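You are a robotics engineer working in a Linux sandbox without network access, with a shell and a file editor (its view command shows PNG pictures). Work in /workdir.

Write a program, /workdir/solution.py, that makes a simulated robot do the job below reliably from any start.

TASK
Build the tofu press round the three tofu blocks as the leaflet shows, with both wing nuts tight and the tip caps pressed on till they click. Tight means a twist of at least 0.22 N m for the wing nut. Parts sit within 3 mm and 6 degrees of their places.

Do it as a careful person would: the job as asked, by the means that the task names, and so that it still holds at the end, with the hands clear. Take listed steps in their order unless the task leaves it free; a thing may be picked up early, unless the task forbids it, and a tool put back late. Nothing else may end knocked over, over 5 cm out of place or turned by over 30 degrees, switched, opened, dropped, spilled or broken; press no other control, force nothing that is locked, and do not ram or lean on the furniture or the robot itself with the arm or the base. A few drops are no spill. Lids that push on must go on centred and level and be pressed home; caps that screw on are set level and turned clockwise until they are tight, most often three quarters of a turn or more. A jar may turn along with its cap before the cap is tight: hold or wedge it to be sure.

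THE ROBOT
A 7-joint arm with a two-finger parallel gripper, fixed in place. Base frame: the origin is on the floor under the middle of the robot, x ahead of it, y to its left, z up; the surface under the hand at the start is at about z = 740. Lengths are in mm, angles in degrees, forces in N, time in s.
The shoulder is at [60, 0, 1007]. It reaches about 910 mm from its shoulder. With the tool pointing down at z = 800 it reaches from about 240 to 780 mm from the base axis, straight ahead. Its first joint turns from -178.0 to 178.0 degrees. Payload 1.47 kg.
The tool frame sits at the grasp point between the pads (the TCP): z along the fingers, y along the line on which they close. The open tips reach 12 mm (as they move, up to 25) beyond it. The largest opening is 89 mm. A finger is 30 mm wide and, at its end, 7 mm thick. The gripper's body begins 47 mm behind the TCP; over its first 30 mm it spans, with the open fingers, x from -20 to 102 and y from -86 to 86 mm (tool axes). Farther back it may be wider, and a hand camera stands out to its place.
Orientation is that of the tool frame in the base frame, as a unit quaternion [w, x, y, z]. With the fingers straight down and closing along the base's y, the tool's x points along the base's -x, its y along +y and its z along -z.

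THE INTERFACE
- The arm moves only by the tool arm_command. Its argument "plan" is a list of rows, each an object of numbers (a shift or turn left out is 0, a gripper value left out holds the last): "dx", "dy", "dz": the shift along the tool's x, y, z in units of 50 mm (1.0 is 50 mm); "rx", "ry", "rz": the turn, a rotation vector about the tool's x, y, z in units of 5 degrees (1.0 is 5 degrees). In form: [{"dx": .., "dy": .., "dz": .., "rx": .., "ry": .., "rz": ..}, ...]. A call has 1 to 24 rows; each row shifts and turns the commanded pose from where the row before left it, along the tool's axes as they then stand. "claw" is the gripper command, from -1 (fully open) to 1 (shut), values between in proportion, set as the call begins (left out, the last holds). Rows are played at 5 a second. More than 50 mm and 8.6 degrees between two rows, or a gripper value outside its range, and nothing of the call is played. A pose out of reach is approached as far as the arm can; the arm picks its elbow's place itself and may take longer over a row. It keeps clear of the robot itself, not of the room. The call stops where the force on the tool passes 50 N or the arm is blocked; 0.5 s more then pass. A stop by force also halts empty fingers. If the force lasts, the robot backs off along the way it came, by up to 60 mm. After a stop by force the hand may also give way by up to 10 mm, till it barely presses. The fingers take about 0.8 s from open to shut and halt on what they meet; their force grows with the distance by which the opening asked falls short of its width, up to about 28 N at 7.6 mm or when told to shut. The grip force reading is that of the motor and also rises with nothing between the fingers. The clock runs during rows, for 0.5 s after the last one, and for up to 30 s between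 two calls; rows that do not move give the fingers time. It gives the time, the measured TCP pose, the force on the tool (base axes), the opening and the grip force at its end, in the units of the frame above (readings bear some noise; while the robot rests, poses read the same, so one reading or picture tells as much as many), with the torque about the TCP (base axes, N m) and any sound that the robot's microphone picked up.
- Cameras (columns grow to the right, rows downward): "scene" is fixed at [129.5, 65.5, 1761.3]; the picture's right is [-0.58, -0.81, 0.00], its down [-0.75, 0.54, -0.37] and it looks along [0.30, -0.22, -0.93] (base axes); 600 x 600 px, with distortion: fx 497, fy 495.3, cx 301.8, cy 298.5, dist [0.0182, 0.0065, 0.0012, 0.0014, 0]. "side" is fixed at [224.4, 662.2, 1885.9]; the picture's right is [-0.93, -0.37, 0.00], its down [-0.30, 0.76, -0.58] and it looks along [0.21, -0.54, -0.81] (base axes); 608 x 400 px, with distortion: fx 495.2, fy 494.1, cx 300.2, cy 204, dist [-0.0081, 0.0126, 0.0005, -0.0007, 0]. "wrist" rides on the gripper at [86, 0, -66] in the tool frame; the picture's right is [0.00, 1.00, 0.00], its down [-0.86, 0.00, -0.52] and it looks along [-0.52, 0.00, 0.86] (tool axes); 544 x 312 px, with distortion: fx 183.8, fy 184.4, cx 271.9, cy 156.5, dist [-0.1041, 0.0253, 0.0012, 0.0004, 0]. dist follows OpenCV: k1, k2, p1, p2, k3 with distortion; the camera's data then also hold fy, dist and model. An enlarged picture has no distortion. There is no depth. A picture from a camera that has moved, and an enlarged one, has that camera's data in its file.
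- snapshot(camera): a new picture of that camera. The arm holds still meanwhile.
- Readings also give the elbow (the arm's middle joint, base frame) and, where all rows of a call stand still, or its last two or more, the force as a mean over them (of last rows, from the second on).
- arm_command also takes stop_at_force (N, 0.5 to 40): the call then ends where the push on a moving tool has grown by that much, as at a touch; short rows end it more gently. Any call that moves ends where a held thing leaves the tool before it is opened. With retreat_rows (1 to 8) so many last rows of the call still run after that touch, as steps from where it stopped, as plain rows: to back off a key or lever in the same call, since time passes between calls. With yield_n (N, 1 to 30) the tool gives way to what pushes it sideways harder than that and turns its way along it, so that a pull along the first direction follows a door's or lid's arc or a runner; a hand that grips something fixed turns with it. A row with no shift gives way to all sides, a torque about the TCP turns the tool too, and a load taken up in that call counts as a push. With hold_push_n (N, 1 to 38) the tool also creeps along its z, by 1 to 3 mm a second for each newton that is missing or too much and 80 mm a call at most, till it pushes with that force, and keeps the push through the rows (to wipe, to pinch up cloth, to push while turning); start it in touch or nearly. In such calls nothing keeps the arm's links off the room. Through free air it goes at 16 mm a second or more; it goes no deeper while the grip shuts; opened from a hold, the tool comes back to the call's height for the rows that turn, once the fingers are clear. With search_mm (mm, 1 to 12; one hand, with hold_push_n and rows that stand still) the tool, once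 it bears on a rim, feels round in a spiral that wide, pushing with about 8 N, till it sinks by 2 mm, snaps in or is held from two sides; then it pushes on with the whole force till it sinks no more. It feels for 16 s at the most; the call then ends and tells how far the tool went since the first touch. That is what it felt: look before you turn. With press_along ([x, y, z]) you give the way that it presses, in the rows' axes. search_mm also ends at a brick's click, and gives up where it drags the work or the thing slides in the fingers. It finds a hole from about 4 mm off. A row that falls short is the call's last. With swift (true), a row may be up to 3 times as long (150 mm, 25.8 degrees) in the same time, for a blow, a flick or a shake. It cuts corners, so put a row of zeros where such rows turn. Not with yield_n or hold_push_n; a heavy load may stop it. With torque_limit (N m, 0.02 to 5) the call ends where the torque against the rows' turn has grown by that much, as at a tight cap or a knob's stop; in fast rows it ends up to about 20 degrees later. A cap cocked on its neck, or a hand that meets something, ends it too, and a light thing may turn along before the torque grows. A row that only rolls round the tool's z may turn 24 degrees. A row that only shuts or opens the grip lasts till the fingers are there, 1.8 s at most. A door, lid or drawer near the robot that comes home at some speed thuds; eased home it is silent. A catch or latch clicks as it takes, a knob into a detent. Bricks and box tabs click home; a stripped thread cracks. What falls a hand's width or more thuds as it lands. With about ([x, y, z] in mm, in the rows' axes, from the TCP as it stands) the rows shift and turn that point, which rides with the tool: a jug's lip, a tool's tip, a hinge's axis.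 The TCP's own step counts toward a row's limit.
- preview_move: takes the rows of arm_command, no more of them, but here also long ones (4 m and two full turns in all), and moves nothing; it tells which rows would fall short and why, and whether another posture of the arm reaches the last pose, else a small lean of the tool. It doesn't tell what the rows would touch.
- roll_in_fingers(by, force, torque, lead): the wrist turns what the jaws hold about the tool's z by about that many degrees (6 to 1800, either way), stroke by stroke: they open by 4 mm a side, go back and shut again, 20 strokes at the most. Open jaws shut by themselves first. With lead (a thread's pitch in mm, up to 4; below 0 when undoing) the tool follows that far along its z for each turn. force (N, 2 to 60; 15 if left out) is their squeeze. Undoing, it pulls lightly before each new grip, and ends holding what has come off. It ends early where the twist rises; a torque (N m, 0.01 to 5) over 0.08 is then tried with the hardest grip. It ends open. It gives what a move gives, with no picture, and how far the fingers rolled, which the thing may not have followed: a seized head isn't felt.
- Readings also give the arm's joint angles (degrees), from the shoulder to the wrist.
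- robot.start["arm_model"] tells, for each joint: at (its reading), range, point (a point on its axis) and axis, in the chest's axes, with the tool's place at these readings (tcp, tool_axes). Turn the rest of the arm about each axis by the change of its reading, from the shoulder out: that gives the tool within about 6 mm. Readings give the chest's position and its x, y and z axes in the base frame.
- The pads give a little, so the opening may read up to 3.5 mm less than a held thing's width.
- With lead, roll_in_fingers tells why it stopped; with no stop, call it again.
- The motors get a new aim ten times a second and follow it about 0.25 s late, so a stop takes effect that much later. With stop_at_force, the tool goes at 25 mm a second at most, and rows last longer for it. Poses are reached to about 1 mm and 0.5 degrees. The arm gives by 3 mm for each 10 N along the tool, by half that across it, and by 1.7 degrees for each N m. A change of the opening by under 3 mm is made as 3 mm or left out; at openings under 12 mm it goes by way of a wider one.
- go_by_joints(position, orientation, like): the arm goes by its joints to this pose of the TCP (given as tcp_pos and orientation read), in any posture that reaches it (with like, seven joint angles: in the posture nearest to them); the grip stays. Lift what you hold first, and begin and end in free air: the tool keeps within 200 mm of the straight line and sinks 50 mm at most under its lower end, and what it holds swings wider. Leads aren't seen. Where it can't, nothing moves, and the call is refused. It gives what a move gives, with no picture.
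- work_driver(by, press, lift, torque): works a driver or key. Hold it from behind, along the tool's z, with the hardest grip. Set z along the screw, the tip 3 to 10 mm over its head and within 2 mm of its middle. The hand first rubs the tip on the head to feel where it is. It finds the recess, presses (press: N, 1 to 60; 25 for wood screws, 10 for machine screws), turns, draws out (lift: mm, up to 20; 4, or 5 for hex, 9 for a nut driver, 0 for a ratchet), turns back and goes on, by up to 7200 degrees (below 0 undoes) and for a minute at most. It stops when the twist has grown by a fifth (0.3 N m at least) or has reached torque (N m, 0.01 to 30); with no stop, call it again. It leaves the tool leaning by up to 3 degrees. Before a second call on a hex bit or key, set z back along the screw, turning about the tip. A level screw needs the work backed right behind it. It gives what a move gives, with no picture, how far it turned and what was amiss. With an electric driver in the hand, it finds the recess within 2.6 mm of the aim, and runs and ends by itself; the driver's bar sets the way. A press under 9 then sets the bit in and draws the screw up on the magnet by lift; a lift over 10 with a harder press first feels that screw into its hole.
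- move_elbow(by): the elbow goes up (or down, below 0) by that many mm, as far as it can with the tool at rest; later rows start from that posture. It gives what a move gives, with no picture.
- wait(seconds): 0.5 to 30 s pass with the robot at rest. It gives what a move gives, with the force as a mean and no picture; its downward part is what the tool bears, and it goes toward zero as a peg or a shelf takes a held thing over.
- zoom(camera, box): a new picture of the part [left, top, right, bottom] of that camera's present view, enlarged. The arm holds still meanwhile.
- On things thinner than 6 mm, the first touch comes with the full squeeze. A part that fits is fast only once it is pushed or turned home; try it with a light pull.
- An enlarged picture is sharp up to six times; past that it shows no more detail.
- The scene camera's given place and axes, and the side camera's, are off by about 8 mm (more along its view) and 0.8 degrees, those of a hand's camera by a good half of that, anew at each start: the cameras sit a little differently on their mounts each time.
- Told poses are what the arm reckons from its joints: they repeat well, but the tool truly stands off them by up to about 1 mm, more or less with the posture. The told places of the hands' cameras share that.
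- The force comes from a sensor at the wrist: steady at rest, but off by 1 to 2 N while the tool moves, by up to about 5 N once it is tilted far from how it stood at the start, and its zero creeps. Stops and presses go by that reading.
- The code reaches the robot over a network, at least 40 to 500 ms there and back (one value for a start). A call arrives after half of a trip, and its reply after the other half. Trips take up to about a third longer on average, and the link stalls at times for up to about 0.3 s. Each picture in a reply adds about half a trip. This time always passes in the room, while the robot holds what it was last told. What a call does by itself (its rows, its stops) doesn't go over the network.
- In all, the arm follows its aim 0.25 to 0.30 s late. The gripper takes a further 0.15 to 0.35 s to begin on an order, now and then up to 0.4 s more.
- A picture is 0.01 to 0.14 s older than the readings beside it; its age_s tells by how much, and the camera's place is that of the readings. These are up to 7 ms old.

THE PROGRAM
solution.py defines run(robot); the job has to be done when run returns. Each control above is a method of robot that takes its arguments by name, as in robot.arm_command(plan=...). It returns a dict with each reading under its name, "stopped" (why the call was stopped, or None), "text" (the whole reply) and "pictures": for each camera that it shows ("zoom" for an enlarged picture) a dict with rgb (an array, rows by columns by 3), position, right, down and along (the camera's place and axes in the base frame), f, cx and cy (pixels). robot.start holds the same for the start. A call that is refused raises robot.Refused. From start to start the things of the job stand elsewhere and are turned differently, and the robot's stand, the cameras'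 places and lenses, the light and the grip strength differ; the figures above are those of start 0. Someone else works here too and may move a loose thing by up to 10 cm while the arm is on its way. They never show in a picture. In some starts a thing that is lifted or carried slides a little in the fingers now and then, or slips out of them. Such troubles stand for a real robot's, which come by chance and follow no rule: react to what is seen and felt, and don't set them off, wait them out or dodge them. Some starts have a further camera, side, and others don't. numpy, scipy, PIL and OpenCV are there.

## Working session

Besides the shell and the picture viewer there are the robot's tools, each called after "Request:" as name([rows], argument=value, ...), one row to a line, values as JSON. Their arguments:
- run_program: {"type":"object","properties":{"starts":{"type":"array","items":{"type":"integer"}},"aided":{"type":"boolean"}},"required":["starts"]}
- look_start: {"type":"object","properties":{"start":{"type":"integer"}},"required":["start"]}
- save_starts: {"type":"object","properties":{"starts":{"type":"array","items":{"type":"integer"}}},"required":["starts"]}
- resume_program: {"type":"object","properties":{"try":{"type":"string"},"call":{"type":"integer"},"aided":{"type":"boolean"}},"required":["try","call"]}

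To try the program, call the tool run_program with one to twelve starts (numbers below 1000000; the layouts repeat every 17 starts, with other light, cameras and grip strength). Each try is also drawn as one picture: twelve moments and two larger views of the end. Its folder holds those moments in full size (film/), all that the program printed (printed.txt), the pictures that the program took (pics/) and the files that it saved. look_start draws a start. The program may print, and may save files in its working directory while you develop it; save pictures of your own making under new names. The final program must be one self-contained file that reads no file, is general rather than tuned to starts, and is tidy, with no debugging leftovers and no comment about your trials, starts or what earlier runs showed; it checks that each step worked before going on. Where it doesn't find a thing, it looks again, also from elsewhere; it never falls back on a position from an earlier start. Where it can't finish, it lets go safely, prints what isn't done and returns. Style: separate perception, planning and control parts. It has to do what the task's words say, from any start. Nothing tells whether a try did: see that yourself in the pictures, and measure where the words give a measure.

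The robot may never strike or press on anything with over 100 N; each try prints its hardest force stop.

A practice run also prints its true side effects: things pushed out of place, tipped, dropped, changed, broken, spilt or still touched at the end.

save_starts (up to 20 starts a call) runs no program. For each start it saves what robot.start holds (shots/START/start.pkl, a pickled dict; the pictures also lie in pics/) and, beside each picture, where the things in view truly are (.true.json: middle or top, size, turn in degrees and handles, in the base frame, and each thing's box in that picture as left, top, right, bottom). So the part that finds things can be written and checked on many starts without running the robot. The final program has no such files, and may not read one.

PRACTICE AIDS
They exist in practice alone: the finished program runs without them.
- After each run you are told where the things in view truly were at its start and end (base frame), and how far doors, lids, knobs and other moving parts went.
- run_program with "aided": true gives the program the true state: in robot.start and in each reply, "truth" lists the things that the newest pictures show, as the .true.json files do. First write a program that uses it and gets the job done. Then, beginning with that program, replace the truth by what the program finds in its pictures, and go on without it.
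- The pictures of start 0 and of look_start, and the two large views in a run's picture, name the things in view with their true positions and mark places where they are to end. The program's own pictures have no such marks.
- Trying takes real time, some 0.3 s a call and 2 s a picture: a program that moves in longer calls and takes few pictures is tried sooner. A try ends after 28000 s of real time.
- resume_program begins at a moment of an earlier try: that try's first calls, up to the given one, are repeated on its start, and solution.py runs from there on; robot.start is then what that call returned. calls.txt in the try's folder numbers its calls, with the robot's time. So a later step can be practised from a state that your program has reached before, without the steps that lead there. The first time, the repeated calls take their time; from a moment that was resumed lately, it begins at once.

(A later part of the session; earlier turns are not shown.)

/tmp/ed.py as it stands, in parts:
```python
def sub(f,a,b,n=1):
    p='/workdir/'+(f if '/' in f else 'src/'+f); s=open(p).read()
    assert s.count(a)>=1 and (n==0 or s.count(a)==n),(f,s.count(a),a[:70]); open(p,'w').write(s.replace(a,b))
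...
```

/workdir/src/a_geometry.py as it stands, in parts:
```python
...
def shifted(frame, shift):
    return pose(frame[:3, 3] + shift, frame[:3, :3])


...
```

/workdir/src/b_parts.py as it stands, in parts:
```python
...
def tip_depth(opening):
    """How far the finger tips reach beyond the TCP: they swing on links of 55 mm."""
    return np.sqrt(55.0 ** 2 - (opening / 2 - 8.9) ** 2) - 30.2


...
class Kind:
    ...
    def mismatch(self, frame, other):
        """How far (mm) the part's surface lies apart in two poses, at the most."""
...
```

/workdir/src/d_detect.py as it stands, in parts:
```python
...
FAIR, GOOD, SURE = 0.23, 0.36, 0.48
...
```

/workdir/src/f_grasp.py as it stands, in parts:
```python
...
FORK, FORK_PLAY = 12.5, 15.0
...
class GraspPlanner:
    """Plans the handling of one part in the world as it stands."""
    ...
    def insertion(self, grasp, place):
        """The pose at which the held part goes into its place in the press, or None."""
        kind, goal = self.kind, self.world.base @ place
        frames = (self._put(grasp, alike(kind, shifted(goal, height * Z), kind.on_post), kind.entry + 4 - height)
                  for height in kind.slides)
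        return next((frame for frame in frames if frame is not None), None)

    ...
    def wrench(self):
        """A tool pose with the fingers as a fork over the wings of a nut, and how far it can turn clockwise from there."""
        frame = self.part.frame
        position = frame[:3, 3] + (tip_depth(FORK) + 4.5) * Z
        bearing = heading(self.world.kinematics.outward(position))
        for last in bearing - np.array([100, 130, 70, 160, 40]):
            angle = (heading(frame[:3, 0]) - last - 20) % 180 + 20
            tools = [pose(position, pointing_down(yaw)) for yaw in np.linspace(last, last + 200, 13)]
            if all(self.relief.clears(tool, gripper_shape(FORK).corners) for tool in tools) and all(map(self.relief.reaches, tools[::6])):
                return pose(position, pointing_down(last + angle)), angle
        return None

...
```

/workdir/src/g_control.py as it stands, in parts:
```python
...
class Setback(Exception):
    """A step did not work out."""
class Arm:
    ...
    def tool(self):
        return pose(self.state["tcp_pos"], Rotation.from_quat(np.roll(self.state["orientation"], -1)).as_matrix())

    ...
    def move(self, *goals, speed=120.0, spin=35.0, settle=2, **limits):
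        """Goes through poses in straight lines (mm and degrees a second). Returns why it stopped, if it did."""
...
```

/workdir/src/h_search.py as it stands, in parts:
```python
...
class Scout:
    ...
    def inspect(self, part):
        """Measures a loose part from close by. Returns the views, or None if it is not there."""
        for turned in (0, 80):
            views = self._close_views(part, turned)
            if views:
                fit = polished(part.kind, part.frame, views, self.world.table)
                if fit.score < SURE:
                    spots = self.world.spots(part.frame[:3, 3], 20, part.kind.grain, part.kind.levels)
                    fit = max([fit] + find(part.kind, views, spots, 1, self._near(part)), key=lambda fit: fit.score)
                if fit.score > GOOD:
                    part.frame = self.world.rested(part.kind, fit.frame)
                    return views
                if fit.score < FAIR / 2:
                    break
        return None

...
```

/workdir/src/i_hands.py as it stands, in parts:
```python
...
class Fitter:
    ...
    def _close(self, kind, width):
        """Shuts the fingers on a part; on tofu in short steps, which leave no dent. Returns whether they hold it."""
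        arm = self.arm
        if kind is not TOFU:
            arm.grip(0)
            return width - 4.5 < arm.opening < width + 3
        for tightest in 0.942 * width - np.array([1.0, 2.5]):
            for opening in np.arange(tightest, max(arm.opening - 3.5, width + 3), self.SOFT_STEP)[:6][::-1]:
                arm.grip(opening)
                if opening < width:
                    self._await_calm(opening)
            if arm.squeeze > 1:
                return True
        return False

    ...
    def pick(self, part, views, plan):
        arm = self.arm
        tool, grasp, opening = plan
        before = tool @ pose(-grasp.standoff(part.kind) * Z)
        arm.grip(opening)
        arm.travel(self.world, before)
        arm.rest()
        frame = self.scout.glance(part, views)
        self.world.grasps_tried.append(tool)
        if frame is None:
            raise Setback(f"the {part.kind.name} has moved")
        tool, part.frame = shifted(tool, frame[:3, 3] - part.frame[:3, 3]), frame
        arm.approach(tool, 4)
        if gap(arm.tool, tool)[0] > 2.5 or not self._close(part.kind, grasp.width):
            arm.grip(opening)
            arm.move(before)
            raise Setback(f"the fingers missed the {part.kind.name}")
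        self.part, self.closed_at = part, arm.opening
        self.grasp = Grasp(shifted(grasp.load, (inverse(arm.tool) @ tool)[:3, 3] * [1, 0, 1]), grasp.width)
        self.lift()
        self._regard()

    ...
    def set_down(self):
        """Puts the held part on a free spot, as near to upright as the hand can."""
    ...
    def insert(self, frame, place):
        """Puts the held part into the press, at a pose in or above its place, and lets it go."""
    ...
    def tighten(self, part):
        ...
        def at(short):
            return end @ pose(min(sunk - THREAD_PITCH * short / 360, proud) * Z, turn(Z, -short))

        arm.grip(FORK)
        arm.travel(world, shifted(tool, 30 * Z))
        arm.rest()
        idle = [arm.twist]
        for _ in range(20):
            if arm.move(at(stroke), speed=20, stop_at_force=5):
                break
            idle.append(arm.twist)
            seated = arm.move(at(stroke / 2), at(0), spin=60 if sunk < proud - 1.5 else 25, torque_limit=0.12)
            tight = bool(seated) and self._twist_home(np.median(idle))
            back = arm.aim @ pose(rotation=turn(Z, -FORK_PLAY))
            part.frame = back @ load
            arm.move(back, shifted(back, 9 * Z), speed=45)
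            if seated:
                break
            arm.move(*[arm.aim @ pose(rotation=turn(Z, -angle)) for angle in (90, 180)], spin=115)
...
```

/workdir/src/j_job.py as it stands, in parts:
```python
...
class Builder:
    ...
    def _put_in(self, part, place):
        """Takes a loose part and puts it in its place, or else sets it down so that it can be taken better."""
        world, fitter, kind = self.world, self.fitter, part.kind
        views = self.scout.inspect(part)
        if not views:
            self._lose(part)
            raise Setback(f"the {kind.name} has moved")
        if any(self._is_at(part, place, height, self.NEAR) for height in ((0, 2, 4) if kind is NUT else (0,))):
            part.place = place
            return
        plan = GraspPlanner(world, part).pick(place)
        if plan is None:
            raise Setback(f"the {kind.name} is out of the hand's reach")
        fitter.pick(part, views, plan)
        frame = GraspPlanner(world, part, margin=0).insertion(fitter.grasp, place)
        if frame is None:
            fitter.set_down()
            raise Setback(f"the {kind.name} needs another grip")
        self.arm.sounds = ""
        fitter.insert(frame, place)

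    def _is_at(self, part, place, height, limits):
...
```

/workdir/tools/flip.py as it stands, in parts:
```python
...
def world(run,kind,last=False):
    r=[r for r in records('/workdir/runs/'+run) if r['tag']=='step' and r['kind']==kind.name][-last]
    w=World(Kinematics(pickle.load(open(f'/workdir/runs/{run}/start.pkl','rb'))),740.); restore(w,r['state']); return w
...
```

```bash
cd /workdir && cat src/e_plan.py && cat tools/dev.py && cat tools/sum.sh tools/sb.py tools/tr.py tools/see.py tools/build.py
```

```text
from d_detect import *  # BUILD-DROP

# ======================================================================================
# Planning: the arm's reach, the room that the hand needs, viewpoints and ways
# ======================================================================================


class Kinematics:
    """The arm's geometry. Postures keep the elbow straight above the arm's line."""

    FREE = [0, 1, 3, 4, 5, 6]
    FARTHEST_BACK, ELBOW_BEND, LEAST_WRIST_BEND = -34.0, (37.0, 172.0), 10.0

    def __init__(self, start):
        model = start["arm_model"]
        chest = pose(start["chest position"], np.transpose(start["chest axes"]))
        self.at = np.array(model["at"], float)
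        self.low, self.high = (np.array(model["range"], float) + [6, -6]).T
        self.low[1], (self.low[3], self.high[3]) = self.FARTHEST_BACK, self.ELBOW_BEND
        self.points = apply(chest, model["point"])
        self.axes = unit(np.array(model["axis"]) @ chest[:3, :3].T)
        self.tool = chest @ pose(model["tcp"], Rotation.from_matrix(np.transpose(model["tool_axes"])).as_matrix())
        self.shoulder = self.points[0]
        self.twists = np.zeros((7, 4, 4))
        for twist, point, axis in zip(self.twists, self.points, self.axes):
            twist[:3, :3] = np.cross(np.eye(3), axis)
            twist[:3, 3] = np.cross(point, axis)
        wrist = apply(inverse(self.tool), self.points[5])
        self.wrist_aside, self.wrist_behind = np.linalg.norm(wrist[:2]), -wrist[2]
        self.spans = [np.linalg.norm(self.forward(bend * np.eye(7)[3])[1][5] - self.shoulder) for bend in self.ELBOW_BEND]

    def forward(self, joints):
        """The tool's pose, and each joint's point and axis."""
        angles = np.radians(joints - self.at)[:, None, None]
        steps = np.eye(4) + np.sin(angles) * self.twists + (1 - np.cos(angles)) * (self.twists @ self.twists)
        links = np.array(list(itertools.accumulate(steps, np.matmul)))
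        return (links[-1] @ self.tool, np.einsum("nij,nj->ni", links[:, :3, :3], self.points) + links[:, :3, 3],
                np.einsum("nij,nj->ni", links[:, :3, :3], self.axes))

    def outward(self, point):
        """The level direction from the shoulder to a point."""
        return unit((point - self.shoulder) * [1, 1, 0])

    def to_wrist(self, tools):
        return tools[..., :3, 3] - self.wrist_behind * tools[..., :3, 2] - self.shoulder

    def may_reach(self, tools):
        """A quick test for one pose or many: whether the wrist is neither too near nor too far."""
        wrist = self.to_wrist(tools)
        aside = np.linalg.norm(np.cross(wrist, tools[..., :3, 2]), axis=-1)
        straight = np.hypot((wrist * tools[..., :3, 2]).sum(-1), aside - self.wrist_aside)
        return (straight < self.spans[0]) & (straight > self.spans[1]) & (np.linalg.norm(wrist[..., :2], axis=-1) > 190)

    def solve(self, goal):
        """The joint angles for a pose of the tool, or None if it is out of easy reach."""
        if not self.may_reach(goal):
            return None
        bearing = heading(self.to_wrist(goal))
        upright = turn_between(goal[:3, 2], -Z) @ goal[:3, 0]
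        joints = np.array([bearing, 0, 0, 110, 0, 70, wrap(bearing - heading(upright))], float)
        for _ in range(30):
            tool, points, axes = self.forward(joints)
            error = np.concatenate([goal[:3, 3] - tool[:3, 3],
                                    200 * cv2.Rodrigues(goal[:3, :3] @ tool[:3, :3].T)[0].ravel()])
            if np.linalg.norm(error) < 0.3:
                joints = wrap(joints)
                easy = abs(joints[5]) > self.LEAST_WRIST_BEND and abs(joints[4]) < 110
                return joints if easy and (joints > self.low).all() and (joints < self.high).all() else None
            jacobian = np.hstack([np.cross(axes, tool[:3, 3] - points), 200 * axes])[self.FREE]
            step = np.degrees(np.linalg.solve(jacobian @ jacobian.T + 30 * np.eye(6), jacobian @ error))
            joints[self.FREE] += step * min(1.0, 25 / np.abs(step).max())
        return None

    def balls(self, joints):
        """Centres of the balls that cover the wrist, and of those that cover the forearm."""
        tool, points, _ = self.forward(joints)
        return (tool[:3, 3] - np.outer((185, 225, 265), tool[:3, 2]),
                points[5] + np.outer((0, 0.2, 0.4, 0.7), points[3] - points[5]))


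@dataclass(eq=False)
class Part:
    """One part: where it was last seen, and its place in the press once it is built in."""

    kind: Kind
    frame: np.ndarray
    place: np.ndarray = None


class World:
    """What is known to stand on the table."""

    def __init__(self, kinematics, table):
        self.kinematics, self.table = kinematics, table
        self.base = None
        self.mats, self.fixtures, self.parts = [], [], []
        self.grasps_tried = []
        self.column = Shape(40).rod(0, 0, 72, -400, 70), pose(kinematics.shoulder)

    def set_base(self, frame):
        for part in self.parts:
            if part.place is not None:
                part.frame = frame @ inverse(self.base) @ part.frame
        self.base = frame

    def things(self, without=None):
        """Shapes and poses of the base and the parts."""
        found = [(part.kind.shape, part.frame) for part in self.parts if part is not without]
        return found + ([(BASE.shape, self.base)] if self.base is not None else [])

    def loose(self, kind):
        return [part for part in self.parts if part.kind is kind and part.place is None]

    def over_base(self, frame):
        return bool((np.abs(apply(inverse(self.base), frame[:3, 3])[:2]) < BASE.shape.bounds[1, :2]).all())

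    def missing(self, kind):
        return len(kind.places) - sum(part.kind is kind for part in self.parts)

    def obstacles(self, without=None):
        return self.things(without) + self.mats + self.fixtures + [self.column]

    def ground(self, points):
        """The height of the table or mat under points."""
        height = np.full(np.shape(points)[:-1], self.table)
        for shape, frame in self.mats:
            inside = (np.abs(apply(inverse(frame), points)[..., :2]) < shape.corners.max(0)[:2]).all(-1)
            height = np.where(inside, self.table + MAT_THICKNESS, height)
        return height

    def rested(self, kind, frame):
        """A measured pose, set exactly on the ground if it lies flat there."""
        drop = frame[2, 3] - kind.below(frame) - self.ground(frame[:3, 3])
        return shifted(frame, -drop * Z) if gap(kind.levelled(frame), frame)[1] < 0.5 and abs(drop) < 2.5 else frame

    def spots(self, centre, radius, step, heights=(0,)):
        """Points in a circle, at some heights above the table, where things may stand."""
        axis = np.arange(-radius, radius + 1, step)
        points = grid(axis, axis, heights)
        points = points[np.linalg.norm(points[:, :2], axis=1) <= radius] + [centre[0], centre[1], self.table]
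        return points[np.linalg.norm((points - self.kinematics.shoulder)[:, :2], axis=1) > 160]

    def perches(self, centre, radius, step, reach):
        """The spots on the table and the mats, and those higher up that have something within reach to lie on."""
        layers = [self.spots(centre, radius, step, (0, MAT_THICKNESS))]
        for height in np.arange(MAT_THICKNESS + step, SHOULDER + 20, step):
            points = self.spots(centre, radius, step, [height])
            away = np.min([shape.distance(apply(inverse(frame), points)) for shape, frame in self.things() + self.fixtures], 0)
            layers.append(points[(away > -step) & (away < max(step, reach / 2))])
        return np.vstack(layers)


class Relief:
    """A height map of all that stands on the table (but for one part), grown by a margin."""

    HALF_SIZE, WRIST_RADIUS, ARM_RADIUS = 1150, 47.0, 62.0

    def __init__(self, world, margin, without=None):
        self.world, self.obstacles, self.cell = world, world.obstacles(without), max(1.0, margin / 3)
        axis = np.arange(-self.HALF_SIZE, self.HALF_SIZE, self.cell) + self.cell / 2
        self.heights = np.full((len(axis), len(axis)), world.table + margin, np.float32)
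        for shape, frame in self.obstacles:
            corners = apply(frame, shape.corners)
            window = tuple(slice(*np.searchsorted(axis, [v.min() - 1.4 * margin, v.max() + 1.4 * margin]))
                           for v in corners.T[:2])
            x, y = np.float32(axis[window[0], None]), np.float32(axis[window[1]])
            for normals, offsets in shape.solids:
                normals = normals @ frame[:3, :3].T
                top, bottom = np.inf, -np.inf
                for (a, b, c), d in zip((normals + 1e-5 * Z).tolist(), (offsets + margin + normals @ frame[:3, 3]).tolist()):
                    height = (d - a * x) / c - b * y / c
                    top, bottom = (np.minimum(top, height), bottom) if c > 0 else (top, np.maximum(bottom, height))
                self.heights[window] = np.maximum(self.heights[window], np.where(top > bottom, top, 0))

    def clearance(self, frames, points):
        """How far points that are given in a frame (or in each of many frames) lie above the relief, at the least."""
        x, y, z = np.moveaxis(np.float32(frames[..., :3, :3] @ points.T + frames[..., :3, 3:]), -2, 0)
        i, j = (np.clip((v + self.HALF_SIZE) / self.cell, 0, len(self.heights) - 1).astype(int) for v in (x, y))
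        return (z - self.heights[i, j]).min(-1)

    def clears(self, frames, points):
        return self.clearance(frames, points) > 0

    def clears_arm(self, joints):
        groups = zip(self.world.kinematics.balls(joints), (self.WRIST_RADIUS, self.ARM_RADIUS))
        return not any(balls[:, 2].min() < self.world.table + radius + 10
                       or any(shape.touches(apply(inverse(frame), balls), radius) for shape, frame in self.obstacles)
                       for balls, radius in groups)

    def reaches(self, tool):
        """Whether the arm has a posture for a pose that keeps it clear."""
        joints = self.world.kinematics.solve(tool)
        return joints is not None and self.clears_arm(joints)


def pointing_down(yaw):
    """The tool's axes with the fingers straight down and the camera toward a heading."""
    return turn(Z, yaw) @ np.diag([1.0, -1.0, -1.0])


def plan_view(world, target, distance, wish, rolls=(0, 40, -40, 80, -80, 120, -120), unlike=(), subject=None):
    """A tool pose from which the camera sees a point, from about the wished direction, or None."""
    sight = CAMERA_MOUNT[:3, :3] @ unit([0, -0.3, 1])
    bearing = heading(world.kinematics.outward(target))
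    others = [leaning(a, tilt) for tilt in (12, 24, 36, 48) for a in range(0, 360, 30)]
    relief = Relief(world, 25)
    for direction in [wish] + sorted(others, key=lambda d: angle_between(d, wish)):
        eye = target + distance * direction
        if any(angle_between(direction, d) < 22 for d in unlike):
            continue
        if subject and any(shape.hides(apply(inverse(frame), eye), apply(inverse(frame), [target + 15 * direction]), 3)[0]
                           for shape, frame in world.things(subject) + world.fixtures):
            continue
        for roll in rolls:
            axes = pointing_down(bearing + roll)
            axes = turn_between(axes @ sight, -direction) @ axes
            tool = pose(eye - axes @ CAMERA_MOUNT[:3, 3], axes)
            if relief.clears(tool, gripper_shape(WIDEST).skin) and relief.reaches(tool):
                return tool
    return None


def postures_between(a, b, step):
    """The postures of a joint move, about so many mm of the hand's way apart."""
    return np.linspace(a, b, int(np.abs((b - a) * [9, 9, 9, 7, 4, 4, 3]).max() / step) + 3)[1:-1]


class WayPlanner:
    """Plans ways for the hand, and for a part that it holds (the load is its pose in the tool frame)."""

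    def __init__(self, world, opening, part=None, load=None):
        self.world, self.kinematics, self.part, self.hand = world, world.kinematics, part, gripper_shape(opening)
        self.tight, self.wide = Relief(world, 2, part), Relief(world, 20, part)
        self.body = np.vstack([self.hand.hull] + ([apply(load, part.kind.shape.hull)] if part else []))

    def _raised(self, tool, height):
        for inward in (0, 25, 60, 120, -40):
            lifted = shifted(tool, (height - tool[2, 3]) * Z - inward * self.kinematics.outward(tool[:3, 3]))
            posture = self.kinematics.solve(lifted)
            if posture is not None:
                return [(lifted, posture)]
        return []

    def _is_clear(self, posture, ends):
        """Whether a posture leaves room to spare; near the ends of the way less will do."""
        tool = self.kinematics.forward(posture)[0]
        away = min(np.abs(apply(tool - end, self.hand.corners)).max() for end in ends)
        return away <= 12 or ((self.wide if away > 70 else self.tight).clears(tool, self.body) and self.wide.clears_arm(posture))

    def corners(self, joints, goal):
        """Poses and postures that lead by joint moves to a goal, or None."""
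        ends, last = (self.kinematics.forward(joints)[0], goal), self.kinematics.solve(goal)
        for height in self.world.table + np.array([0, 130, 170, 210, 250, 300, 360, 430] if last is not None else []):
            way = [step for tool in ends if height > tool[2, 3] + 10 for step in self._raised(tool, height)] + [(goal, last)]
            postures = [joints] + [posture for _, posture in way]
            if all(self._is_clear(posture, ends) for a, b in zip(postures, postures[1:]) for posture in postures_between(a, b, 12)):
                return way
        return None

    def low_path(self, joints, way):
        """Poses in short steps along a way, lowered to just above all that stands on the table."""
        tools = [self.kinematics.forward(joints)[0]]
        for corner, posture in way:
            tools += [self.kinematics.forward(between)[0] for between in postures_between(joints, posture, 20)] + [corner]
            joints = posture
        tools = np.array(tools)
        tops = [apply(part.frame, part.kind.shape.corners)[:, 2].max() for part in self.world.parts
                if part.place is None and part is not self.part]
        lowest = (tools[:, 2, :3] @ self.body.T).min(1) + tools[:, 2, 3]
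        drops = np.minimum(self.wide.clearance(tools, self.body), lowest - max(tops, default=0) - 5)
        drops *= [0] + [drop > 0 and self.wide.reaches(shifted(tool, -drop * Z)) for tool, drop in zip(tools[1:-1], drops[1:])] + [0]
        along = np.cumsum([0] + [np.abs(apply(a - b, self.body)[:, :2]).max() for a, b in zip(tools, tools[1:])])
        heights = (tools[:, 2, 3] - drops - 3 * np.maximum(np.abs(along - along[:, None]) - 20, 0)).max(1)
        tools[:, 2, 3] = np.minimum(tools[:, 2, 3], heights)
        return [tool for tool, after in zip(tools[1:], tools[2:]) if max(gap(tool, after)) > 2] + [tools[-1]]
"""Development hooks: log every robot call and key step to log.txt, keep views and checkpoints."""
import os
os.environ['OMP_NUM_THREADS']=os.environ['OPENBLAS_NUM_THREADS']='1'
import sys,pickle,time,traceback
sys.path.insert(0,'/workdir/src')
import j_job,h_search,g_control,d_detect
from j_job import *
cv2.setNumThreads(1)
np.set_printoptions(suppress=True,linewidth=200,precision=2)
KINDS={k.name:k for k in LEAFLET_ORDER+(BASE,MAT,LEAFLET)}
F=None; FROM=[None]; N=[0]; B=[None]; VIEWS=[]; TRUTH=set()
def log(*a): print(*a,file=F,flush=True)
def P(f): return f"({f[0,3]:.1f} {f[1,3]:.1f} {f[2,3]:.1f} y{heading(f[:3,0]):.1f} t{angle_between(f[:3,2],Z*np.sign(f[2,2]+1e-9)):.1f}{'v' if f[2,2]<0 else ''})"
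def D(a,b): d=inverse(a)@b; return f"d{d[:3,3]} r{turn_vector(d)}"
def nm(shape): return next((n for n,k in KINDS.items() if k.shape is shape),None)
def pack(v): return (cv2.imencode('.png',v.rgb)[1],v.focal,v.centre,v.tool,v.mount,v.opening,v.tint,[(nm(s),f) for s,f in v.screens[1:]])
def unpack(t):
    v=View(cv2.imdecode(t[0],1),*t[1:7]); v.screens+=[(KINDS[n].shape,f) for n,f in t[7] if n]; return v
def state():
    w=B[0].world; c=B[0].scout.camera
    return dict(table=w.table,base=w.base,mats=[f for _,f in w.mats],fix=[(nm(s),f) for s,f in w.fixtures],parts=[(p.kind.name,p.frame.copy(),p.place) for p in w.parts],mount=c.mount,tint=c.tint,told=(c.told_mount,c.told_shift),lost=B[0].lost_at,checked=B[0].tofu_checked,tried=list(w.grasps_tried))
def restore(w,s):
    w.table,w.base=s['table'],s['base']; w.mats=[(MAT.shape,f) for f in s['mats']]; w.fixtures=[(KINDS[n].shape if n else rack_shape(),f) for n,f in s['fix']]
    w.parts=[Part(KINDS[n],f,None if p is None else next(q for q in KINDS[n].places if gap(p,q)[0]<8)) for n,f,p in s['parts']]
def record(tag,**k):
    with open('rec.pkl','ab') as f: pickle.dump(dict(tag=tag,call=N[0],views=[pack(v) for v in VIEWS],truth=set(TRUTH),**k),f)
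    VIEWS.clear(); TRUTH.clear()
def records(d):
    with open(d+'/rec.pkl','rb') as f:
        while True:
            try: yield pickle.load(f)
            except (EOFError,pickle.UnpicklingError): return
class Spy:
    def __init__(s,r): s.r=r; s.start=r.start if 'arm_model' in r.start and 'wrist' in r.start['pictures'] else {**pickle.load(open('/workdir/runs/'+FROM[0]+'/start.pkl','rb')),**{k:v for k,v in r.start.items() if k!='pictures'}}; pickle.dump(dict(s.start),open('start.pkl','wb')); s.Refused=r.Refused
    def __getattr__(s,n):
        def call(**k):
            N[0]+=1
            try: l=getattr(s.r,n)(**k)
            except s.r.Refused as e: log(f'  #{N[0]} {n} REFUSED',str(e)[:150],np.round(k.get('like',0))); raise
            for t in (l.get('truth') or []) if n=='zoom' else []:
                if isinstance(t,dict) and 'centre' in t: TRUTH.add((t['name'],tuple(t['centre'])))
            if n!='zoom':
                o={a:round(b,2) for a,b in k.items() if isinstance(b,(int,float)) and a!='seconds'}
                snd=[f'{a}={b}' for a,b in l.items() if 'sound' in a or 'hear' in a]
                log(f"  #{N[0]} {n[:3]}{len(k.get('plan',''))or''} {o or ''} t{l['clock']:.0f} {l['tcp_pos']} F{l.get('mean force',l['wrist_force'])} T{l['torque'][2]} w{l['grip_width']} g{l['grasp_force']} {'STOP '+l['stopped'][:130] if l['stopped'] else ''} {snd or ''}".replace(', ',','))
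            return l
        return call
def hook(cls,name,after,before=lambda *a,**k:None):
    f=getattr(cls,name)
    def g(*a,**k):
        t=time.process_time(); b=before(*a,**k); r=f(*a,**k); after(r,b,time.process_time()-t,*a,**k); return r
    setattr(cls,name,g)
def install():
    hook(h_search,'find',lambda r,b,t,kind,*a,**k: (r or t>2) and log(f' find {kind.name}',*[f'{P(f.frame)}{f.score:.2f}' for f in r],f'{t:.0f}s'))
    hook(h_search,'calibrate',lambda r,b,t,*a: log(f' calib {r[0].edges:.2f}',P(r[0].frame),D(CAMERA_MOUNT,r[1])),lambda v,f,*a:(VIEWS.__setitem__(slice(None),v),record('calib',frame=f)))
    hook(h_search,'polished',lambda r,b,t,kind,f,*a: log(f' inspect {kind.name} {r.score:.2f}',P(r.frame),f'moved {kind.mismatch(f,r.frame):.1f}'))
    hook(Scout,'_collect',lambda r,b,t,s,v,c,*a: (log(f' collect {t:.0f}s'),VIEWS.__setitem__(slice(None),v),record('collect',centres=c,state=b)),lambda *a,**k:state())
    hook(Scout,'_patch_views',lambda r,b,t,s,c,*a: B[0].lost_at is not None and record('patch',centre=c,state=state()))
    hook(Camera,'align',lambda r,b,t,s,v: log(' align',D(CAMERA_MOUNT,s.told_mount),s.told_shift,'res',np.array([gap(s._tool_at(p),t)[0] for t,p in s.readings])))
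    hook(Arm,'carry',lambda r,b,t,s,w,g,*a: log(' carried',r,np.round(s.joints)))
    hook(Camera,'view',lambda r,*a,**k: VIEWS.append(r))
    hook(Scout,'inspect',lambda r,b,t,s,p: record('inspect',kind=p.kind.name,before=b,frame=p.frame,state=state()),lambda s,p:p.frame)
    hook(Scout,'glance',lambda r,b,t,s,p,v: (log(' glance',None if r is None else D(p.frame,r)),record('glance',kind=p.kind.name,frame=p.frame)))
    hook(Scout,'held',lambda r,b,t,s,p,l,*a: (log(f' held {p.kind.name} {r.edges:.2f} d{r.frame[:3,3]-l[:3,3]} r{turn_vector(r.frame@inverse(l))} {t:.1f}s'),record('held',kind=p.kind.name,load=l,frame=r.frame)))
    hook(Scout,'check_base',lambda r,b,t,s,*a: (log(' base',r is not None and D(b,r)),record('base',before=b,frame=r)),lambda s,*a:s.world.base)
    E=[]; hook(h_search,'fit_shape',lambda r,*a,**k: E.append(r.edges))
    hook(Scout,'examine',lambda r,b,t,s,p: (log(f' examine {p.kind.name} {max(E):.2f}',r is not None and f'd{(inverse(s.world.base)@r)[:3,3]-p.place[:3,3]} a{p.kind.error(r,s.world.base@p.place)[1]:.1f}'),record('examine',kind=p.kind.name,before=b,frame=b if r is None else r,place=p.place,state=state())),lambda s,p:(E.clear(),p.frame)[1])
    hook(GraspPlanner,'pick',lambda r,b,t,s,pl: log(f' plan {s.kind.name}',r and f"{P(r[0])} load{r[1].load[:3,3]} w{r[1].width} open{r[2]:.0f}",f'{t:.1f}s'))
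    hook(Builder,'_build_in',lambda *a,**k:None,lambda s,kind,place: (log(f'== {kind.name} {place[:2,3]}'),record('step',kind=kind.name,state=state())))
    hook(Scout,'search',lambda *a,**k:None,lambda s,kind,near: (log(f'== search {kind.name} {near}'),record('step',kind=kind.name,state=state())))
    hook(Builder,'__init__',lambda r,b,t,s,*a: B.__setitem__(0,s))
    hook(Arm,'settle_at',lambda r,b,t,s,g,*a,**k: log(' settle',D(g,s.tool)))
    hook(Fitter,'_feel_in',lambda r,b,t,s,tool,*a: log(f' feel {s.part.kind.name} h{r:.1f} calls {N[0]-b} at',apply(inverse(s.world.base)@s.arm.tool,s.grasp.load[:3,3]),'aim',apply(inverse(s.world.base)@tool,s.grasp.load[:3,3])),lambda *a:N[0])
    hook(Fitter,'tighten',lambda r,*a: log(' tight',r))
    def init(s,*a): Exception.__init__(s,*a); log(' SETBACK',*a)
    Setback.__init__=init
def main(robot,body=None):
    global F
    F=open('log.txt','w'); install(); t0=time.time()
    try: (body or j_job.run)(Spy(robot))
    except Exception: log(traceback.format_exc()); print(traceback.format_exc()[-300:])
    print('real',round(time.time()-t0),'cpu',round(time.process_time()),'calls',N[0])
def resumed(d,call,then=None):
    FROM[0]=d
    rec=next(r for r in records('/workdir/runs/'+d) if r['tag']=='step' and r['call']==call)
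    def body(robot):
        N[0]=call; b=Builder(robot); s=rec['state']; restore(b.world,s); c=b.scout.camera; c.mount,c.tint,(c.told_mount,c.told_shift)=s['mount'],s['tint'],s['told']
        b.lost_at,b.tofu_checked,b.world.grasps_tried=s.get('lost',b.world.base[:3,3]),s.get('checked',True),s.get('tried',[])
        if then: return then(b)
        b.build()
    return body
def dropper(seed,names=None,share=(0.05,1),every=True):
    """Practice only: opens the fingers once per place during the carry to the press."""
    rng=np.random.default_rng(seed); done=set(); carry=Arm.carry
    def dropping(s,world,goal,part,load):
        kind,place=B[0].open_places()[0]; key=id(place) if every else kind.name
        if key in done or not world.over_base(goal@load) or (names and kind.name[:2] not in names): return carry(s,world,goal,part,load)
        done.add(key); pl=WayPlanner(world,s.opening,part,load); path=pl.low_path(s.joints,s._way(pl,goal))
        n=max(1,int(round(rng.uniform(*share)*len(path)))); w=s.opening
        if n>3: s.move(*path[:n-3],speed=150,spin=40,settle=0)
        s.move(*path[max(n-3,0):n],speed=150,spin=40,claw=1-2*(w+8)/WIDEST); s.grip(w-4 if kind is TOFU else 0)
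        log(' DROP',kind.name,n,len(path),np.round(apply(inverse(world.base)@s.tool,load[:3,3]))); return False
    Arm.carry=dropping
def keep_going(b):
    """Practice only: where a place fails, skip it."""
    skip=set(); op=b.open_places; b.open_places=lambda:[s for s in op() if id(s[1]) not in skip]
    while b.open_places():
        try: b.build()
        except Setback as e:
            k,p=b.open_places()[0]; log(' SETBACK FAILED',k.name); print('FAILED',k.name,N[0],e); b.free_hand()
            skip|={id(p) for p in k.places}
            if k in (PLATE,TOFU,LONG_WALL,SHORT_WALL,BLOCK,BAR) and any(b.world.over_base(q.frame) for q in b.world.loose(k)): return
def full(robot):
    b=Builder(robot); b.survey(); keep_going(b)
#!/bin/bash
# sum.sh run [from to] : key events only
awk -v a=${2:-0} -v b=${3:-99999} '/^  #/{n=substr($1,2)+0} n>=a&&n<=b{ if(/^  #/){ if(/heard|REFUSED|left the|blocked|50 N/)print } else print n,$0}' /workdir/runs/$1/log.txt | grep -v "settle\| base d\|glance d\|collect" | sed "s/stopped in row/row/; s/; the commanded pose is now the measured one//; s/'//g; s/  */ /g; s/ 0\.[0-9]s$//; s/\[ /[/g; s/ \]/]/g; s/tofu block/tofu/; s/nylon //; s/drain //; s/wing //" | cut -c1-${4:-120}
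import sys,re,glob
AB=[('needs another grip','stage'),('has slipped','slip'),('has moved','moved'),('fingers missed the','miss'),("is out of the hand's reach",'reach'),('has slid in the fingers','slid'),('does not go in','stuck'),('is not home','nothome'),('was not found','lost'),('there is no clear way','noway'),('arm fell short','short'),('there is no room to set down the','noroom')]
NM={'drain plate':'P','tofu block':'T','long wall':'L','short wall':'S','press block':'B','cross bar':'X','nylon washer':'W','wing nut':'N','tip cap':'C'}
for d in sorted(glob.glob(f'/workdir/runs/{sys.argv[1]}*')):
    n=0; ev=[]; kind=None; shown=None; drop=False
    for l in open(d+'/log.txt'):
        t=None
        if l.startswith('  #'):
            n=int(l[3:].split()[0])
            if 'crack' in l: t='CRACK'
            elif 'STOP' in l and not re.search('changed by as much|torque grew|left the tool',l): t='STOP'
            elif 'REFUSED' in l: t='refused'
        elif l.startswith('== '): kind=next(v for k,v in NM.items() if k in l)
        elif l.startswith(' DROP'): t='DROP'+','.join(re.findall(r'-?\d+',l.split('[')[1])); drop=True
        elif l.startswith(' SETBACK'):
            t=next((b for a,b in AB if a in l),l[9:40].strip())
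            if 'base' in l: t='base'+t
            if t=='slip' and drop: t=None; drop=False
        elif 'Traceback' in l: t='CRASH'
        if t:
            if kind!=shown: ev.append([f'|{kind}',0,'']); shown=kind
            if ev and ev[-1][0]==t: ev[-1][1]+=1
            else: ev.append([t,1,n])
    print(d.split('/')[-1].replace('start',''),' '.join(f'{t}{"@" if c else ""}{n}'+(f'x{c}' if c>1 else '') for t,c,n in ev)[:int(sys.argv[2]) if len(sys.argv)>2 else 700])
"""tr.py run name a b: truth seen in records"""
import sys; sys.path.insert(0,'/workdir/tools')
from dev import *
d=sys.argv[1].replace('_','_start'); last=set()
for r in records('/workdir/runs/'+d):
    if int(sys.argv[3])<=r['call']<=int(sys.argv[4]):
        t={c for n,c in r['truth'] if sys.argv[2] in n}
        new=[c for c in t if all(np.linalg.norm(np.subtract(c,o))>1.8 for o in last)]
        if new: print(r['call'],r['tag'],*[np.int_(c) for c in new],end='; '); last|=set(new)
print()
"""see.py size run:call[:tag] ... -> /tmp/m.png crops of recorded views with the fitted model"""
import sys; sys.path.insert(0,'/workdir/tools')
from dev import *
from load import crop,show
from montage import montage
size=int(sys.argv[1]); ims=[]
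for a in sys.argv[2:]:
    d,c,*t=a.split(':'); import glob
    d=glob.glob(f'/workdir/runs/{d.split("_")[0]}_start{d.split("_")[1]}')[0]
    r=min((r for r in records(d) if r['views'] and (not t or r['tag']==t[0])),key=lambda r:abs(r['call']-int(c)))
    for v in map(unpack,r['views'][-4:]):
        if 'kind' in r and r.get('frame') is not None and size<400:
            f=v.tool@r['frame'] if r['tag']=='held' else r['frame']; ims.append(crop(v,KINDS[r['kind']].shape,f,size))
        else: a=show(v); ims.append(cv2.resize(a,(size,size*a.shape[0]//a.shape[1]),interpolation=cv2.INTER_AREA))
montage(ims,'/tmp/m.png',min(len(ims),max(1,1100//size)))
import glob,re,sys
out=''
for f in sorted(glob.glob('/workdir/src/[a-z]_*.py')):
    s=''.join(l for l in open(f) if 'BUILD-DROP' not in l)
    out+=('\n\n' if out else '')+s.strip('\n')+'\n'
open(sys.argv[1] if len(sys.argv)>1 else '/workdir/solution.py','w').write(out); compile(out,'s','exec'); print(out.count('\n'),'lines')
```

```bash
cd /workdir && ls runs | tail -20 && du -sh runs && df -h . | tail -1 && tools/sum.sh 023_start118 1200 1300 | head -40
```

```text
018_start102
018_start103
018_start104
018_start105
018_start106
018_start107
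019_start107
020_start103
021_start108
021_start109
021_start110
021_start111
021_start112
021_start113
022_start112
023_start114
023_start115
023_start116
023_start117
023_start118
6.2G	runs
/dev/vda        252G  8.0G   74G  10% /
1203 inspect press block 0.55 (539.1 296.8 766.1 y30.8 t0.0) moved 0.4
1203 == press block [0. 0.]
1209 inspect press block 0.57 (538.9 296.8 766.2 y30.7 t0.0) moved 0.4
1209 plan press block (538.9 296.8 789.7 y30.7 t0.0v) load[0. -0. 23.76] w22 open36
1219 held press block 0.53 d[-0.09 0.1 -0.] r[0.01 0.08 -0.01]
1223 carried True [48. 19. 6. 110. -2. 51. 44.]
1224 held press block 0.57 d[0.02 0.02 0.] r[0. 0.1 -0.02]
1232 feel press block h0.0 calls 1 at [0.44 -0.19 84.] aim [0.12 -0.58 84.]
1240 examine press block 0.58 d[0.38 0.16 0.02] a0.3
1240 == cross bar [0. 0.]
1246 inspect cross bar 0.11 (135.2 600.9 759.1 y-36.6 t14.2) moved 34.9
1246 find cross bar (141.5 588.4 758.4 y-32.9 t71.8)0.50 0s
1246 plan cross bar (146.4 595.6 784.8 y147.1 t18.2v) load[0. -0. 27.72] w12 open26 1.6s
1254 SETBACK the fingers missed the cross bar
1254 == cross bar [0. 0.]
1260 inspect cross bar 0.48 (142.8 587.7 758.4 y-32.9 t72.3) moved 2.5
1260 plan cross bar (157.5 588.2 784.7 y147.1 t17.7v) load[12. -0. 27.72] w12 open26
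1268 SETBACK the fingers missed the cross bar
1268 == cross bar [0. 0.]
1274 inspect cross bar 0.49 (142.9 587.8 758.5 y-32.9 t72.5) moved 0.6
1274 plan cross bar (127.3 607.8 785.1 y147.1 t17.5v) load[-24. -0. 27.72] w12 open26
1282 SETBACK the fingers missed the cross bar
1282 == cross bar [0. 0.]
1288 inspect cross bar 0.50 (142.4 588.2 758.7 y-32.9 t72.5) moved 0.6
1288 plan cross bar (137.0 601.6 785.2 y147.1 t17.5v) load[-12. -0. 27.72] w12 open26
1296 SETBACK the fingers missed the cross bar
1296 == cross bar [0. 0.]
```

```bash
cd /workdir && tools/sum.sh 023_start117 640 830 140 | head -70; python tools/tr.py 023_117 tofu 500 900
```

```text
641 find long wall (490.1 260.9 790.5 y76.0 t0.0)0.40 9s
650 inspect long wall 0.38 (490.0 261.8 790.4 y75.8 t0.0) moved 1.2
659 examine tofu 0.59 d[-0.24 -0.31 -0.1] a1.3
668 examine tofu 0.65 d[-0.58 -0.53 -0.] a1.0
678 examine tofu 0.65 d[-1.29 -0.21 -0.33] a0.9
678 == long wall [0. -34.]
684 inspect long wall 0.39 (490.0 261.8 790.1 y75.7 t0.0) moved 0.4
684 plan long wall (490.0 261.8 832.7 y75.7 t0.0v) load[0. -0. 42.66] w10 open24
694 held long wall 0.38 d[0.01 -0.55 0.] r[-0. -0.02 -0.05]
698 carried True [14. -1. -16. 132. -0. 49. 14.]
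699 held long wall 0.42 d[0.01 0.03 -0.] r[-0. -0.04 -0.03]
716 feel long wall h5.9 calls 8 at [-0.98 -34.77 55.94] aim [-0.79 -33.82 50.]
718 held long wall 0.53 d[0.63 -0.23 -3.42] r[-0.04 -15.46 -0.03]
718 SETBACK the long wall has slid in the fingers
729 carried True [-28. 8. -2. 136. -0. 21. 1.]
730 held long wall 0.35 d[0.02 -0. -0.] r[-0. -0. 0.02]
746 examine tofu 0.59 d[-0.36 -0.32 -0.2] a1.3
756 examine tofu 0.66 d[-0.75 -0.3 -0.17] a0.9
766 examine tofu 0.64 d[-1.19 -0.36 -0.18] a1.1
766 == long wall [0. -34.]
772 inspect long wall 0.34 (498.9 -246.6 778.4 y150.5 t0.0) moved 4.0
772 find long wall (488.7 -240.9 778.9 y150.5 t0.0)0.62 1s
772 plan long wall (488.7 -240.9 821.7 y-29.5 t0.0v) load[0. -0. 42.66] w10 open24
782 held long wall 0.42 d[0.06 -0.66 0.] r[-0. -0. -0.07]
787 carried True [-14. -1. 12. 132. 0. 49. 14.]
788 held long wall 0.53 d[0.08 -0.31 -0.] r[-0. 0.03 -0.05]
799 feel long wall h1.2 calls 2 at [-0.91 -33.72 51.21] aim [-0.92 -33.61 50.]
807 examine long wall 0.75 d[-0.17 -0.5 0.13] a0.4
807 == long wall [0. 34.]
813 inspect long wall 0.61 (540.9 263.3 779.1 y82.7 t0.0) moved 0.4
813 plan long wall (540.9 263.3 821.7 y82.7 t0.0v) load[0. -0. 42.66] w10 open24
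823 held long wall 0.66 d[0.29 -0.6 -1.15] r[-0.01 -0.5 -0.38]
828 carried True [11. -3. -21. 134. -2. 48. 6.]
829 held long wall 0.66 d[0.01 -0.09 -0.] r[-0. 0. -0.06]
512 held [517 -57 787] [454 -38 822] [485 -48 815] [486 -49 787]; 520 held [ 525 -268  795]; 531 inspect [ 525 -268  771]; 552 held [453 -39 835]; 574 examine [453 -40 787]; 808 examine [485 -53 787]; 
```

```bash
cd /workdir && cat tools/ed.py && python - <<'EOF'
import sys; sys.path.insert(0,'tools')
from ed import *
sub('h_search','''                if fit.score < SURE:
                    spots = self.world.spots(part.frame[:3, 3], 20, part.kind.grain, part.kind.levels)
''','''                if fit.score < SURE or part.kind.mismatch(fit.frame, part.frame) > 8:
                    spots = self.world.spots(part.frame[:3, 3], 20 + part.kind.radius / 2, part.kind.grain, part.kind.levels)
''')
EOF
```

```text
def sub(f,a,b,n=1):
    p='/workdir/'+(f if '/' in f else 'src/'+f); s=open(p).read()
    assert s.count(a)>=1 and (n==0 or s.count(a)==n),(f,s.count(a),a[:70]); open(p,'w').write(s.replace(a,b))
def between(f,a,b,new):
    p='/workdir/'+(f if '/' in f else 'src/'+f); s=open(p).read()
    assert s.count(a)==1,(f,s.count(a),a); i=s.index(a); j=s.index(b,i+1) if b else len(s); open(p,'w').write(s[:i]+new+s[j:])Traceback (most recent call last):
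  File "<stdin>", line 3, in <module>
  File "/workdir/tools/ed.py", line 2, in sub
    p='/workdir/'+(f if '/' in f else 'src/'+f); s=open(p).read()
                                                   ~~~~^^^
FileNotFoundError: [Errno 2] No such file or directory: '/workdir/src/h_search'
```

```bash
cd /workdir && python - <<'EOF'
import sys; sys.path.insert(0,'tools')
from ed import *
sub('h_search.py','''                if fit.score < SURE:
                    spots = self.world.spots(part.frame[:3, 3], 20, part.kind.grain, part.kind.levels)
''','''                if fit.score < SURE or part.kind.mismatch(fit.frame, part.frame) > 8:
                    spots = self.world.spots(part.frame[:3, 3], 20 + part.kind.radius / 2, part.kind.grain, part.kind.levels)
''')
sub('e_plan.py','''    """One part: where it was last seen, and its place in the press once it is built in."""

    kind: Kind
    frame: np.ndarray
    place: np.ndarray = None
''','''    """One part: where it was last seen, its place in the press once it is built in, and how often the fingers missed it."""

    kind: Kind
    frame: np.ndarray
    place: np.ndarray = None
    misses: int = 0
''')
sub('i_hands.py','''            arm.move(before)
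            raise Setback(f"the fingers missed the {part.kind.name}")
        self.part, self.closed_at = part, arm.opening
''','''            arm.move(before)
            part.misses += 1
            raise Setback(f"the fingers missed the {part.kind.name}")
        self.part, self.closed_at = part, min(arm.opening, grasp.width)
''')
sub('i_hands.py','return width - 4.5 < arm.opening < width + 3','return width - 4.5 < arm.opening < width + 5')
sub('i_hands.py','''            if arm.move(at(stroke), speed=20, stop_at_force=5):
                break
''','''            if arm.move(at(stroke), speed=20, stop_at_force=4):
                above = arm.tool[2, 3] - at(stroke)[2, 3]
                if above > 2.5:
                    break
                end = shifted(end, (max(above, 0) + 0.7) * Z)
                arm.move(shifted(at(stroke), 2 * Z), at(stroke), speed=20)
''')
sub('f_grasp.py','(tip_depth(FORK) + 4.5) * Z','(tip_depth(FORK) + 5.2) * Z')
sub('j_job.py','''        views = self.scout.inspect(part)
        if not views:
''','''        views = part.misses < 2 and self.scout.inspect(part)
        if not views:
''')
sub('j_job.py','''        frame = GraspPlanner(world, part, margin=0).insertion(fitter.grasp, place)
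        if frame is None:
            fitter.set_down()
            raise Setback(f"the {kind.name} needs another grip")
        self.arm.sounds = ""
        fitter.insert(frame, place)
''','''        for margin in (1.8, 0):
            frame = GraspPlanner(world, part, margin).insertion(fitter.grasp, place)
            if frame is not None:
                self.arm.sounds = ""
                return fitter.insert(frame, place)
        fitter.set_down()
        raise Setback(f"the {kind.name} needs another grip")
''')
EOF
python tools/build.py && python -c "import ast;ast.parse(open('solution.py').read())" && head -40 solution.py && rm -rf runs/00* runs/01[0-7]*/rec.pkl
```

```text
2304 lines
"""Builds the tofu press round the three tofu blocks, in the order of the leaflet.

The file has five parts: geometry and part models, perception, planning, control, and the job.
Lengths are in mm and angles in degrees. A pose is a 4 x 4 matrix in the robot's base frame.
"""
import collections
import functools
import itertools
from dataclasses import dataclass, field

import cv2
import numpy as np
from scipy.spatial.transform import Rotation

# ======================================================================================
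# Geometry
# ======================================================================================

X, Y, Z = np.eye(3)


def unit(v):
    v = np.asarray(v, float)
    return v / np.maximum(np.linalg.norm(v, axis=-1, keepdims=True), 1e-12)


def wrap(angle, period=360.0):
    return (angle + period / 2) % period - period / 2


def turn(axis, angle):
    """The rotation matrix for a turn about an axis."""
    return cv2.Rodrigues(unit(axis) * np.radians(angle))[0]


def turn_vector(rotation):
    """The rotation vector of a matrix, in degrees."""
    return np.degrees(Rotation.from_matrix(rotation[:3, :3]).as_rotvec())
```

Request:
run_program(starts=[119,120])

```text
start 119: the program ran to its end; ended at 1613 s after 1015 calls; force stops 0; side effects: none; picture: runs/024_start119/film.png
truly, at the start (base frame, mm): tofu press base middle [543.0, -77.0, 815.0], turned 3.0 degrees; drain plate middle [488.0, -255.0, 755.0], turned -90.0 degrees; tofu block middle [594.0, -314.0, 771.0], turned 104.0 degrees; tofu block middle [750.0, -271.0, 761.0], turned -149.0 degrees; tofu block middle [604.0, -460.0, 761.0], turned -114.0 degrees; long wall middle [513.0, 210.0, 780.0], turned -88.0 degrees; short wall middle [393.0, 206.0, 780.0], turned -88.0 degrees; long wall middle [573.0, 213.0, 780.0], turned -88.0 degrees; short wall middle [453.0, 208.0, 780.0], turned -88.0 degrees; press block middle [422.0, -466.0, 762.0], turned 142.0 degrees; cross bar middle [300.0, 175.0, 760.0], turned 107.0 degrees; nylon washer middle [445.0, -342.0, 754.0], turned 37.0 degrees; nylon washer middle [300.0, -349.0, 754.0], turned 161.0 degrees; wing nut middle [303.0, -449.0, 752.0], turned 85.0 degrees; tip cap middle [326.0, -268.0, 758.0], turned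 117.0 degrees; wing nut middle [391.0, -278.0, 760.0], turned 176.0 degrees
truly, at the end (base frame, mm): tofu press base middle [543.0, -77.0, 815.0], turned 3.0 degrees; drain plate middle [543.0, -77.0, 761.0], turned 3.0 degrees; tofu block middle [543.0, -77.0, 787.0], turned -177.0 degrees; tofu block middle [577.0, -75.0, 787.0], turned 2.0 degrees; tofu block middle [510.0, -78.0, 787.0], turned 3.0 degrees; long wall middle [545.0, -111.0, 786.0], turned -177.0 degrees; short wall middle [485.0, -80.0, 786.0], turned 93.0 degrees; long wall middle [541.0, -43.0, 786.0], turned -177.0 degrees; short wall middle [602.0, -73.0, 786.0], turned 93.0 degrees; press block middle [543.0, -77.0, 824.0], turned -177.0 degrees; cross bar middle [543.0, -77.0, 846.0], turned 3.0 degrees; nylon washer middle [640.0, -72.0, 856.0], turned 62.0 degrees; nylon washer middle [445.0, -83.0, 856.0], turned -164.0 degrees; wing nut middle [641.0, -72.0, 870.0], turned 62.0 degrees; tip cap middle [445.0, -83.0, 890.0], turned 152.0 degrees; wing nut middle [445.0, -83.0, 870.0], turned -110.0 degrees
The press is built: both wing nuts are tight and both caps have clicked on.

start 120: the program ran to its end; ended at 1858 s after 1201 calls; force stops 0; side effects: none; picture: runs/024_start120/film.png
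truly, at the start (base frame, mm): tofu press base middle [490.0, 409.0, 815.0], turned 143.0 degrees; drain plate middle [580.0, 209.0, 755.0], turned -136.0 degrees; tofu block middle [677.0, 301.0, 771.0], turned 82.0 degrees; tofu block middle [768.0, 280.0, 761.0], turned -143.0 degrees; tofu block middle [704.0, 228.0, 771.0], turned 150.0 degrees; long wall middle [248.0, 640.0, 780.0], turned -37.0 degrees; short wall middle [177.0, 544.0, 780.0], turned -37.0 degrees; long wall middle [284.0, 688.0, 780.0], turned -37.0 degrees; short wall middle [213.0, 592.0, 780.0], turned -37.0 degrees; press block middle [730.0, 81.0, 766.0], turned 81.0 degrees; cross bar middle [201.0, 432.0, 761.0], turned 159.0 degrees; nylon washer middle [467.0, 100.0, 754.0], turned 170.0 degrees; nylon washer middle [532.0, 76.0, 754.0], turned -125.0 degrees; wing nut middle [682.0, 11.0, 760.0], turned 126.0 degrees; tip cap middle [649.0, -35.0, 758.0], turned -94.0 degrees; wing nut middle [569.0, 103.0, 760.0], turned 115.0 degrees
truly, at the end (base frame, mm): tofu press base middle [490.0, 409.0, 815.0], turned 143.0 degrees; drain plate middle [489.0, 409.0, 761.0], turned 143.0 degrees; tofu block middle [517.0, 390.0, 787.0], turned 143.0 degrees; tofu block middle [463.0, 430.0, 787.0], turned 143.0 degrees; tofu block middle [490.0, 409.0, 787.0], turned 143.0 degrees; long wall middle [510.0, 436.0, 786.0], turned 143.0 degrees; short wall middle [536.0, 375.0, 786.0], turned -127.0 degrees; long wall middle [469.0, 382.0, 786.0], turned 143.0 degrees; short wall middle [444.0, 444.0, 786.0], turned -127.0 degrees; press block middle [490.0, 410.0, 824.0], turned -37.0 degrees; cross bar middle [490.0, 410.0, 846.0], turned -37.0 degrees; nylon washer middle [569.0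, 351.0, 856.0], turned -164.0 degrees; nylon washer middle [411.0, 469.0, 856.0], turned -58.0 degrees; wing nut middle [412.0, 469.0, 870.0], turned 110.0 degrees; tip cap middle [649.0, -35.0, 758.0], turned -94.0 degrees; wing nut middle [568.0, 350.0, 870.0], turned 97.0 degrees
Stopped: the tip cap was not found. Not built in: tip cap, tip cap.
```

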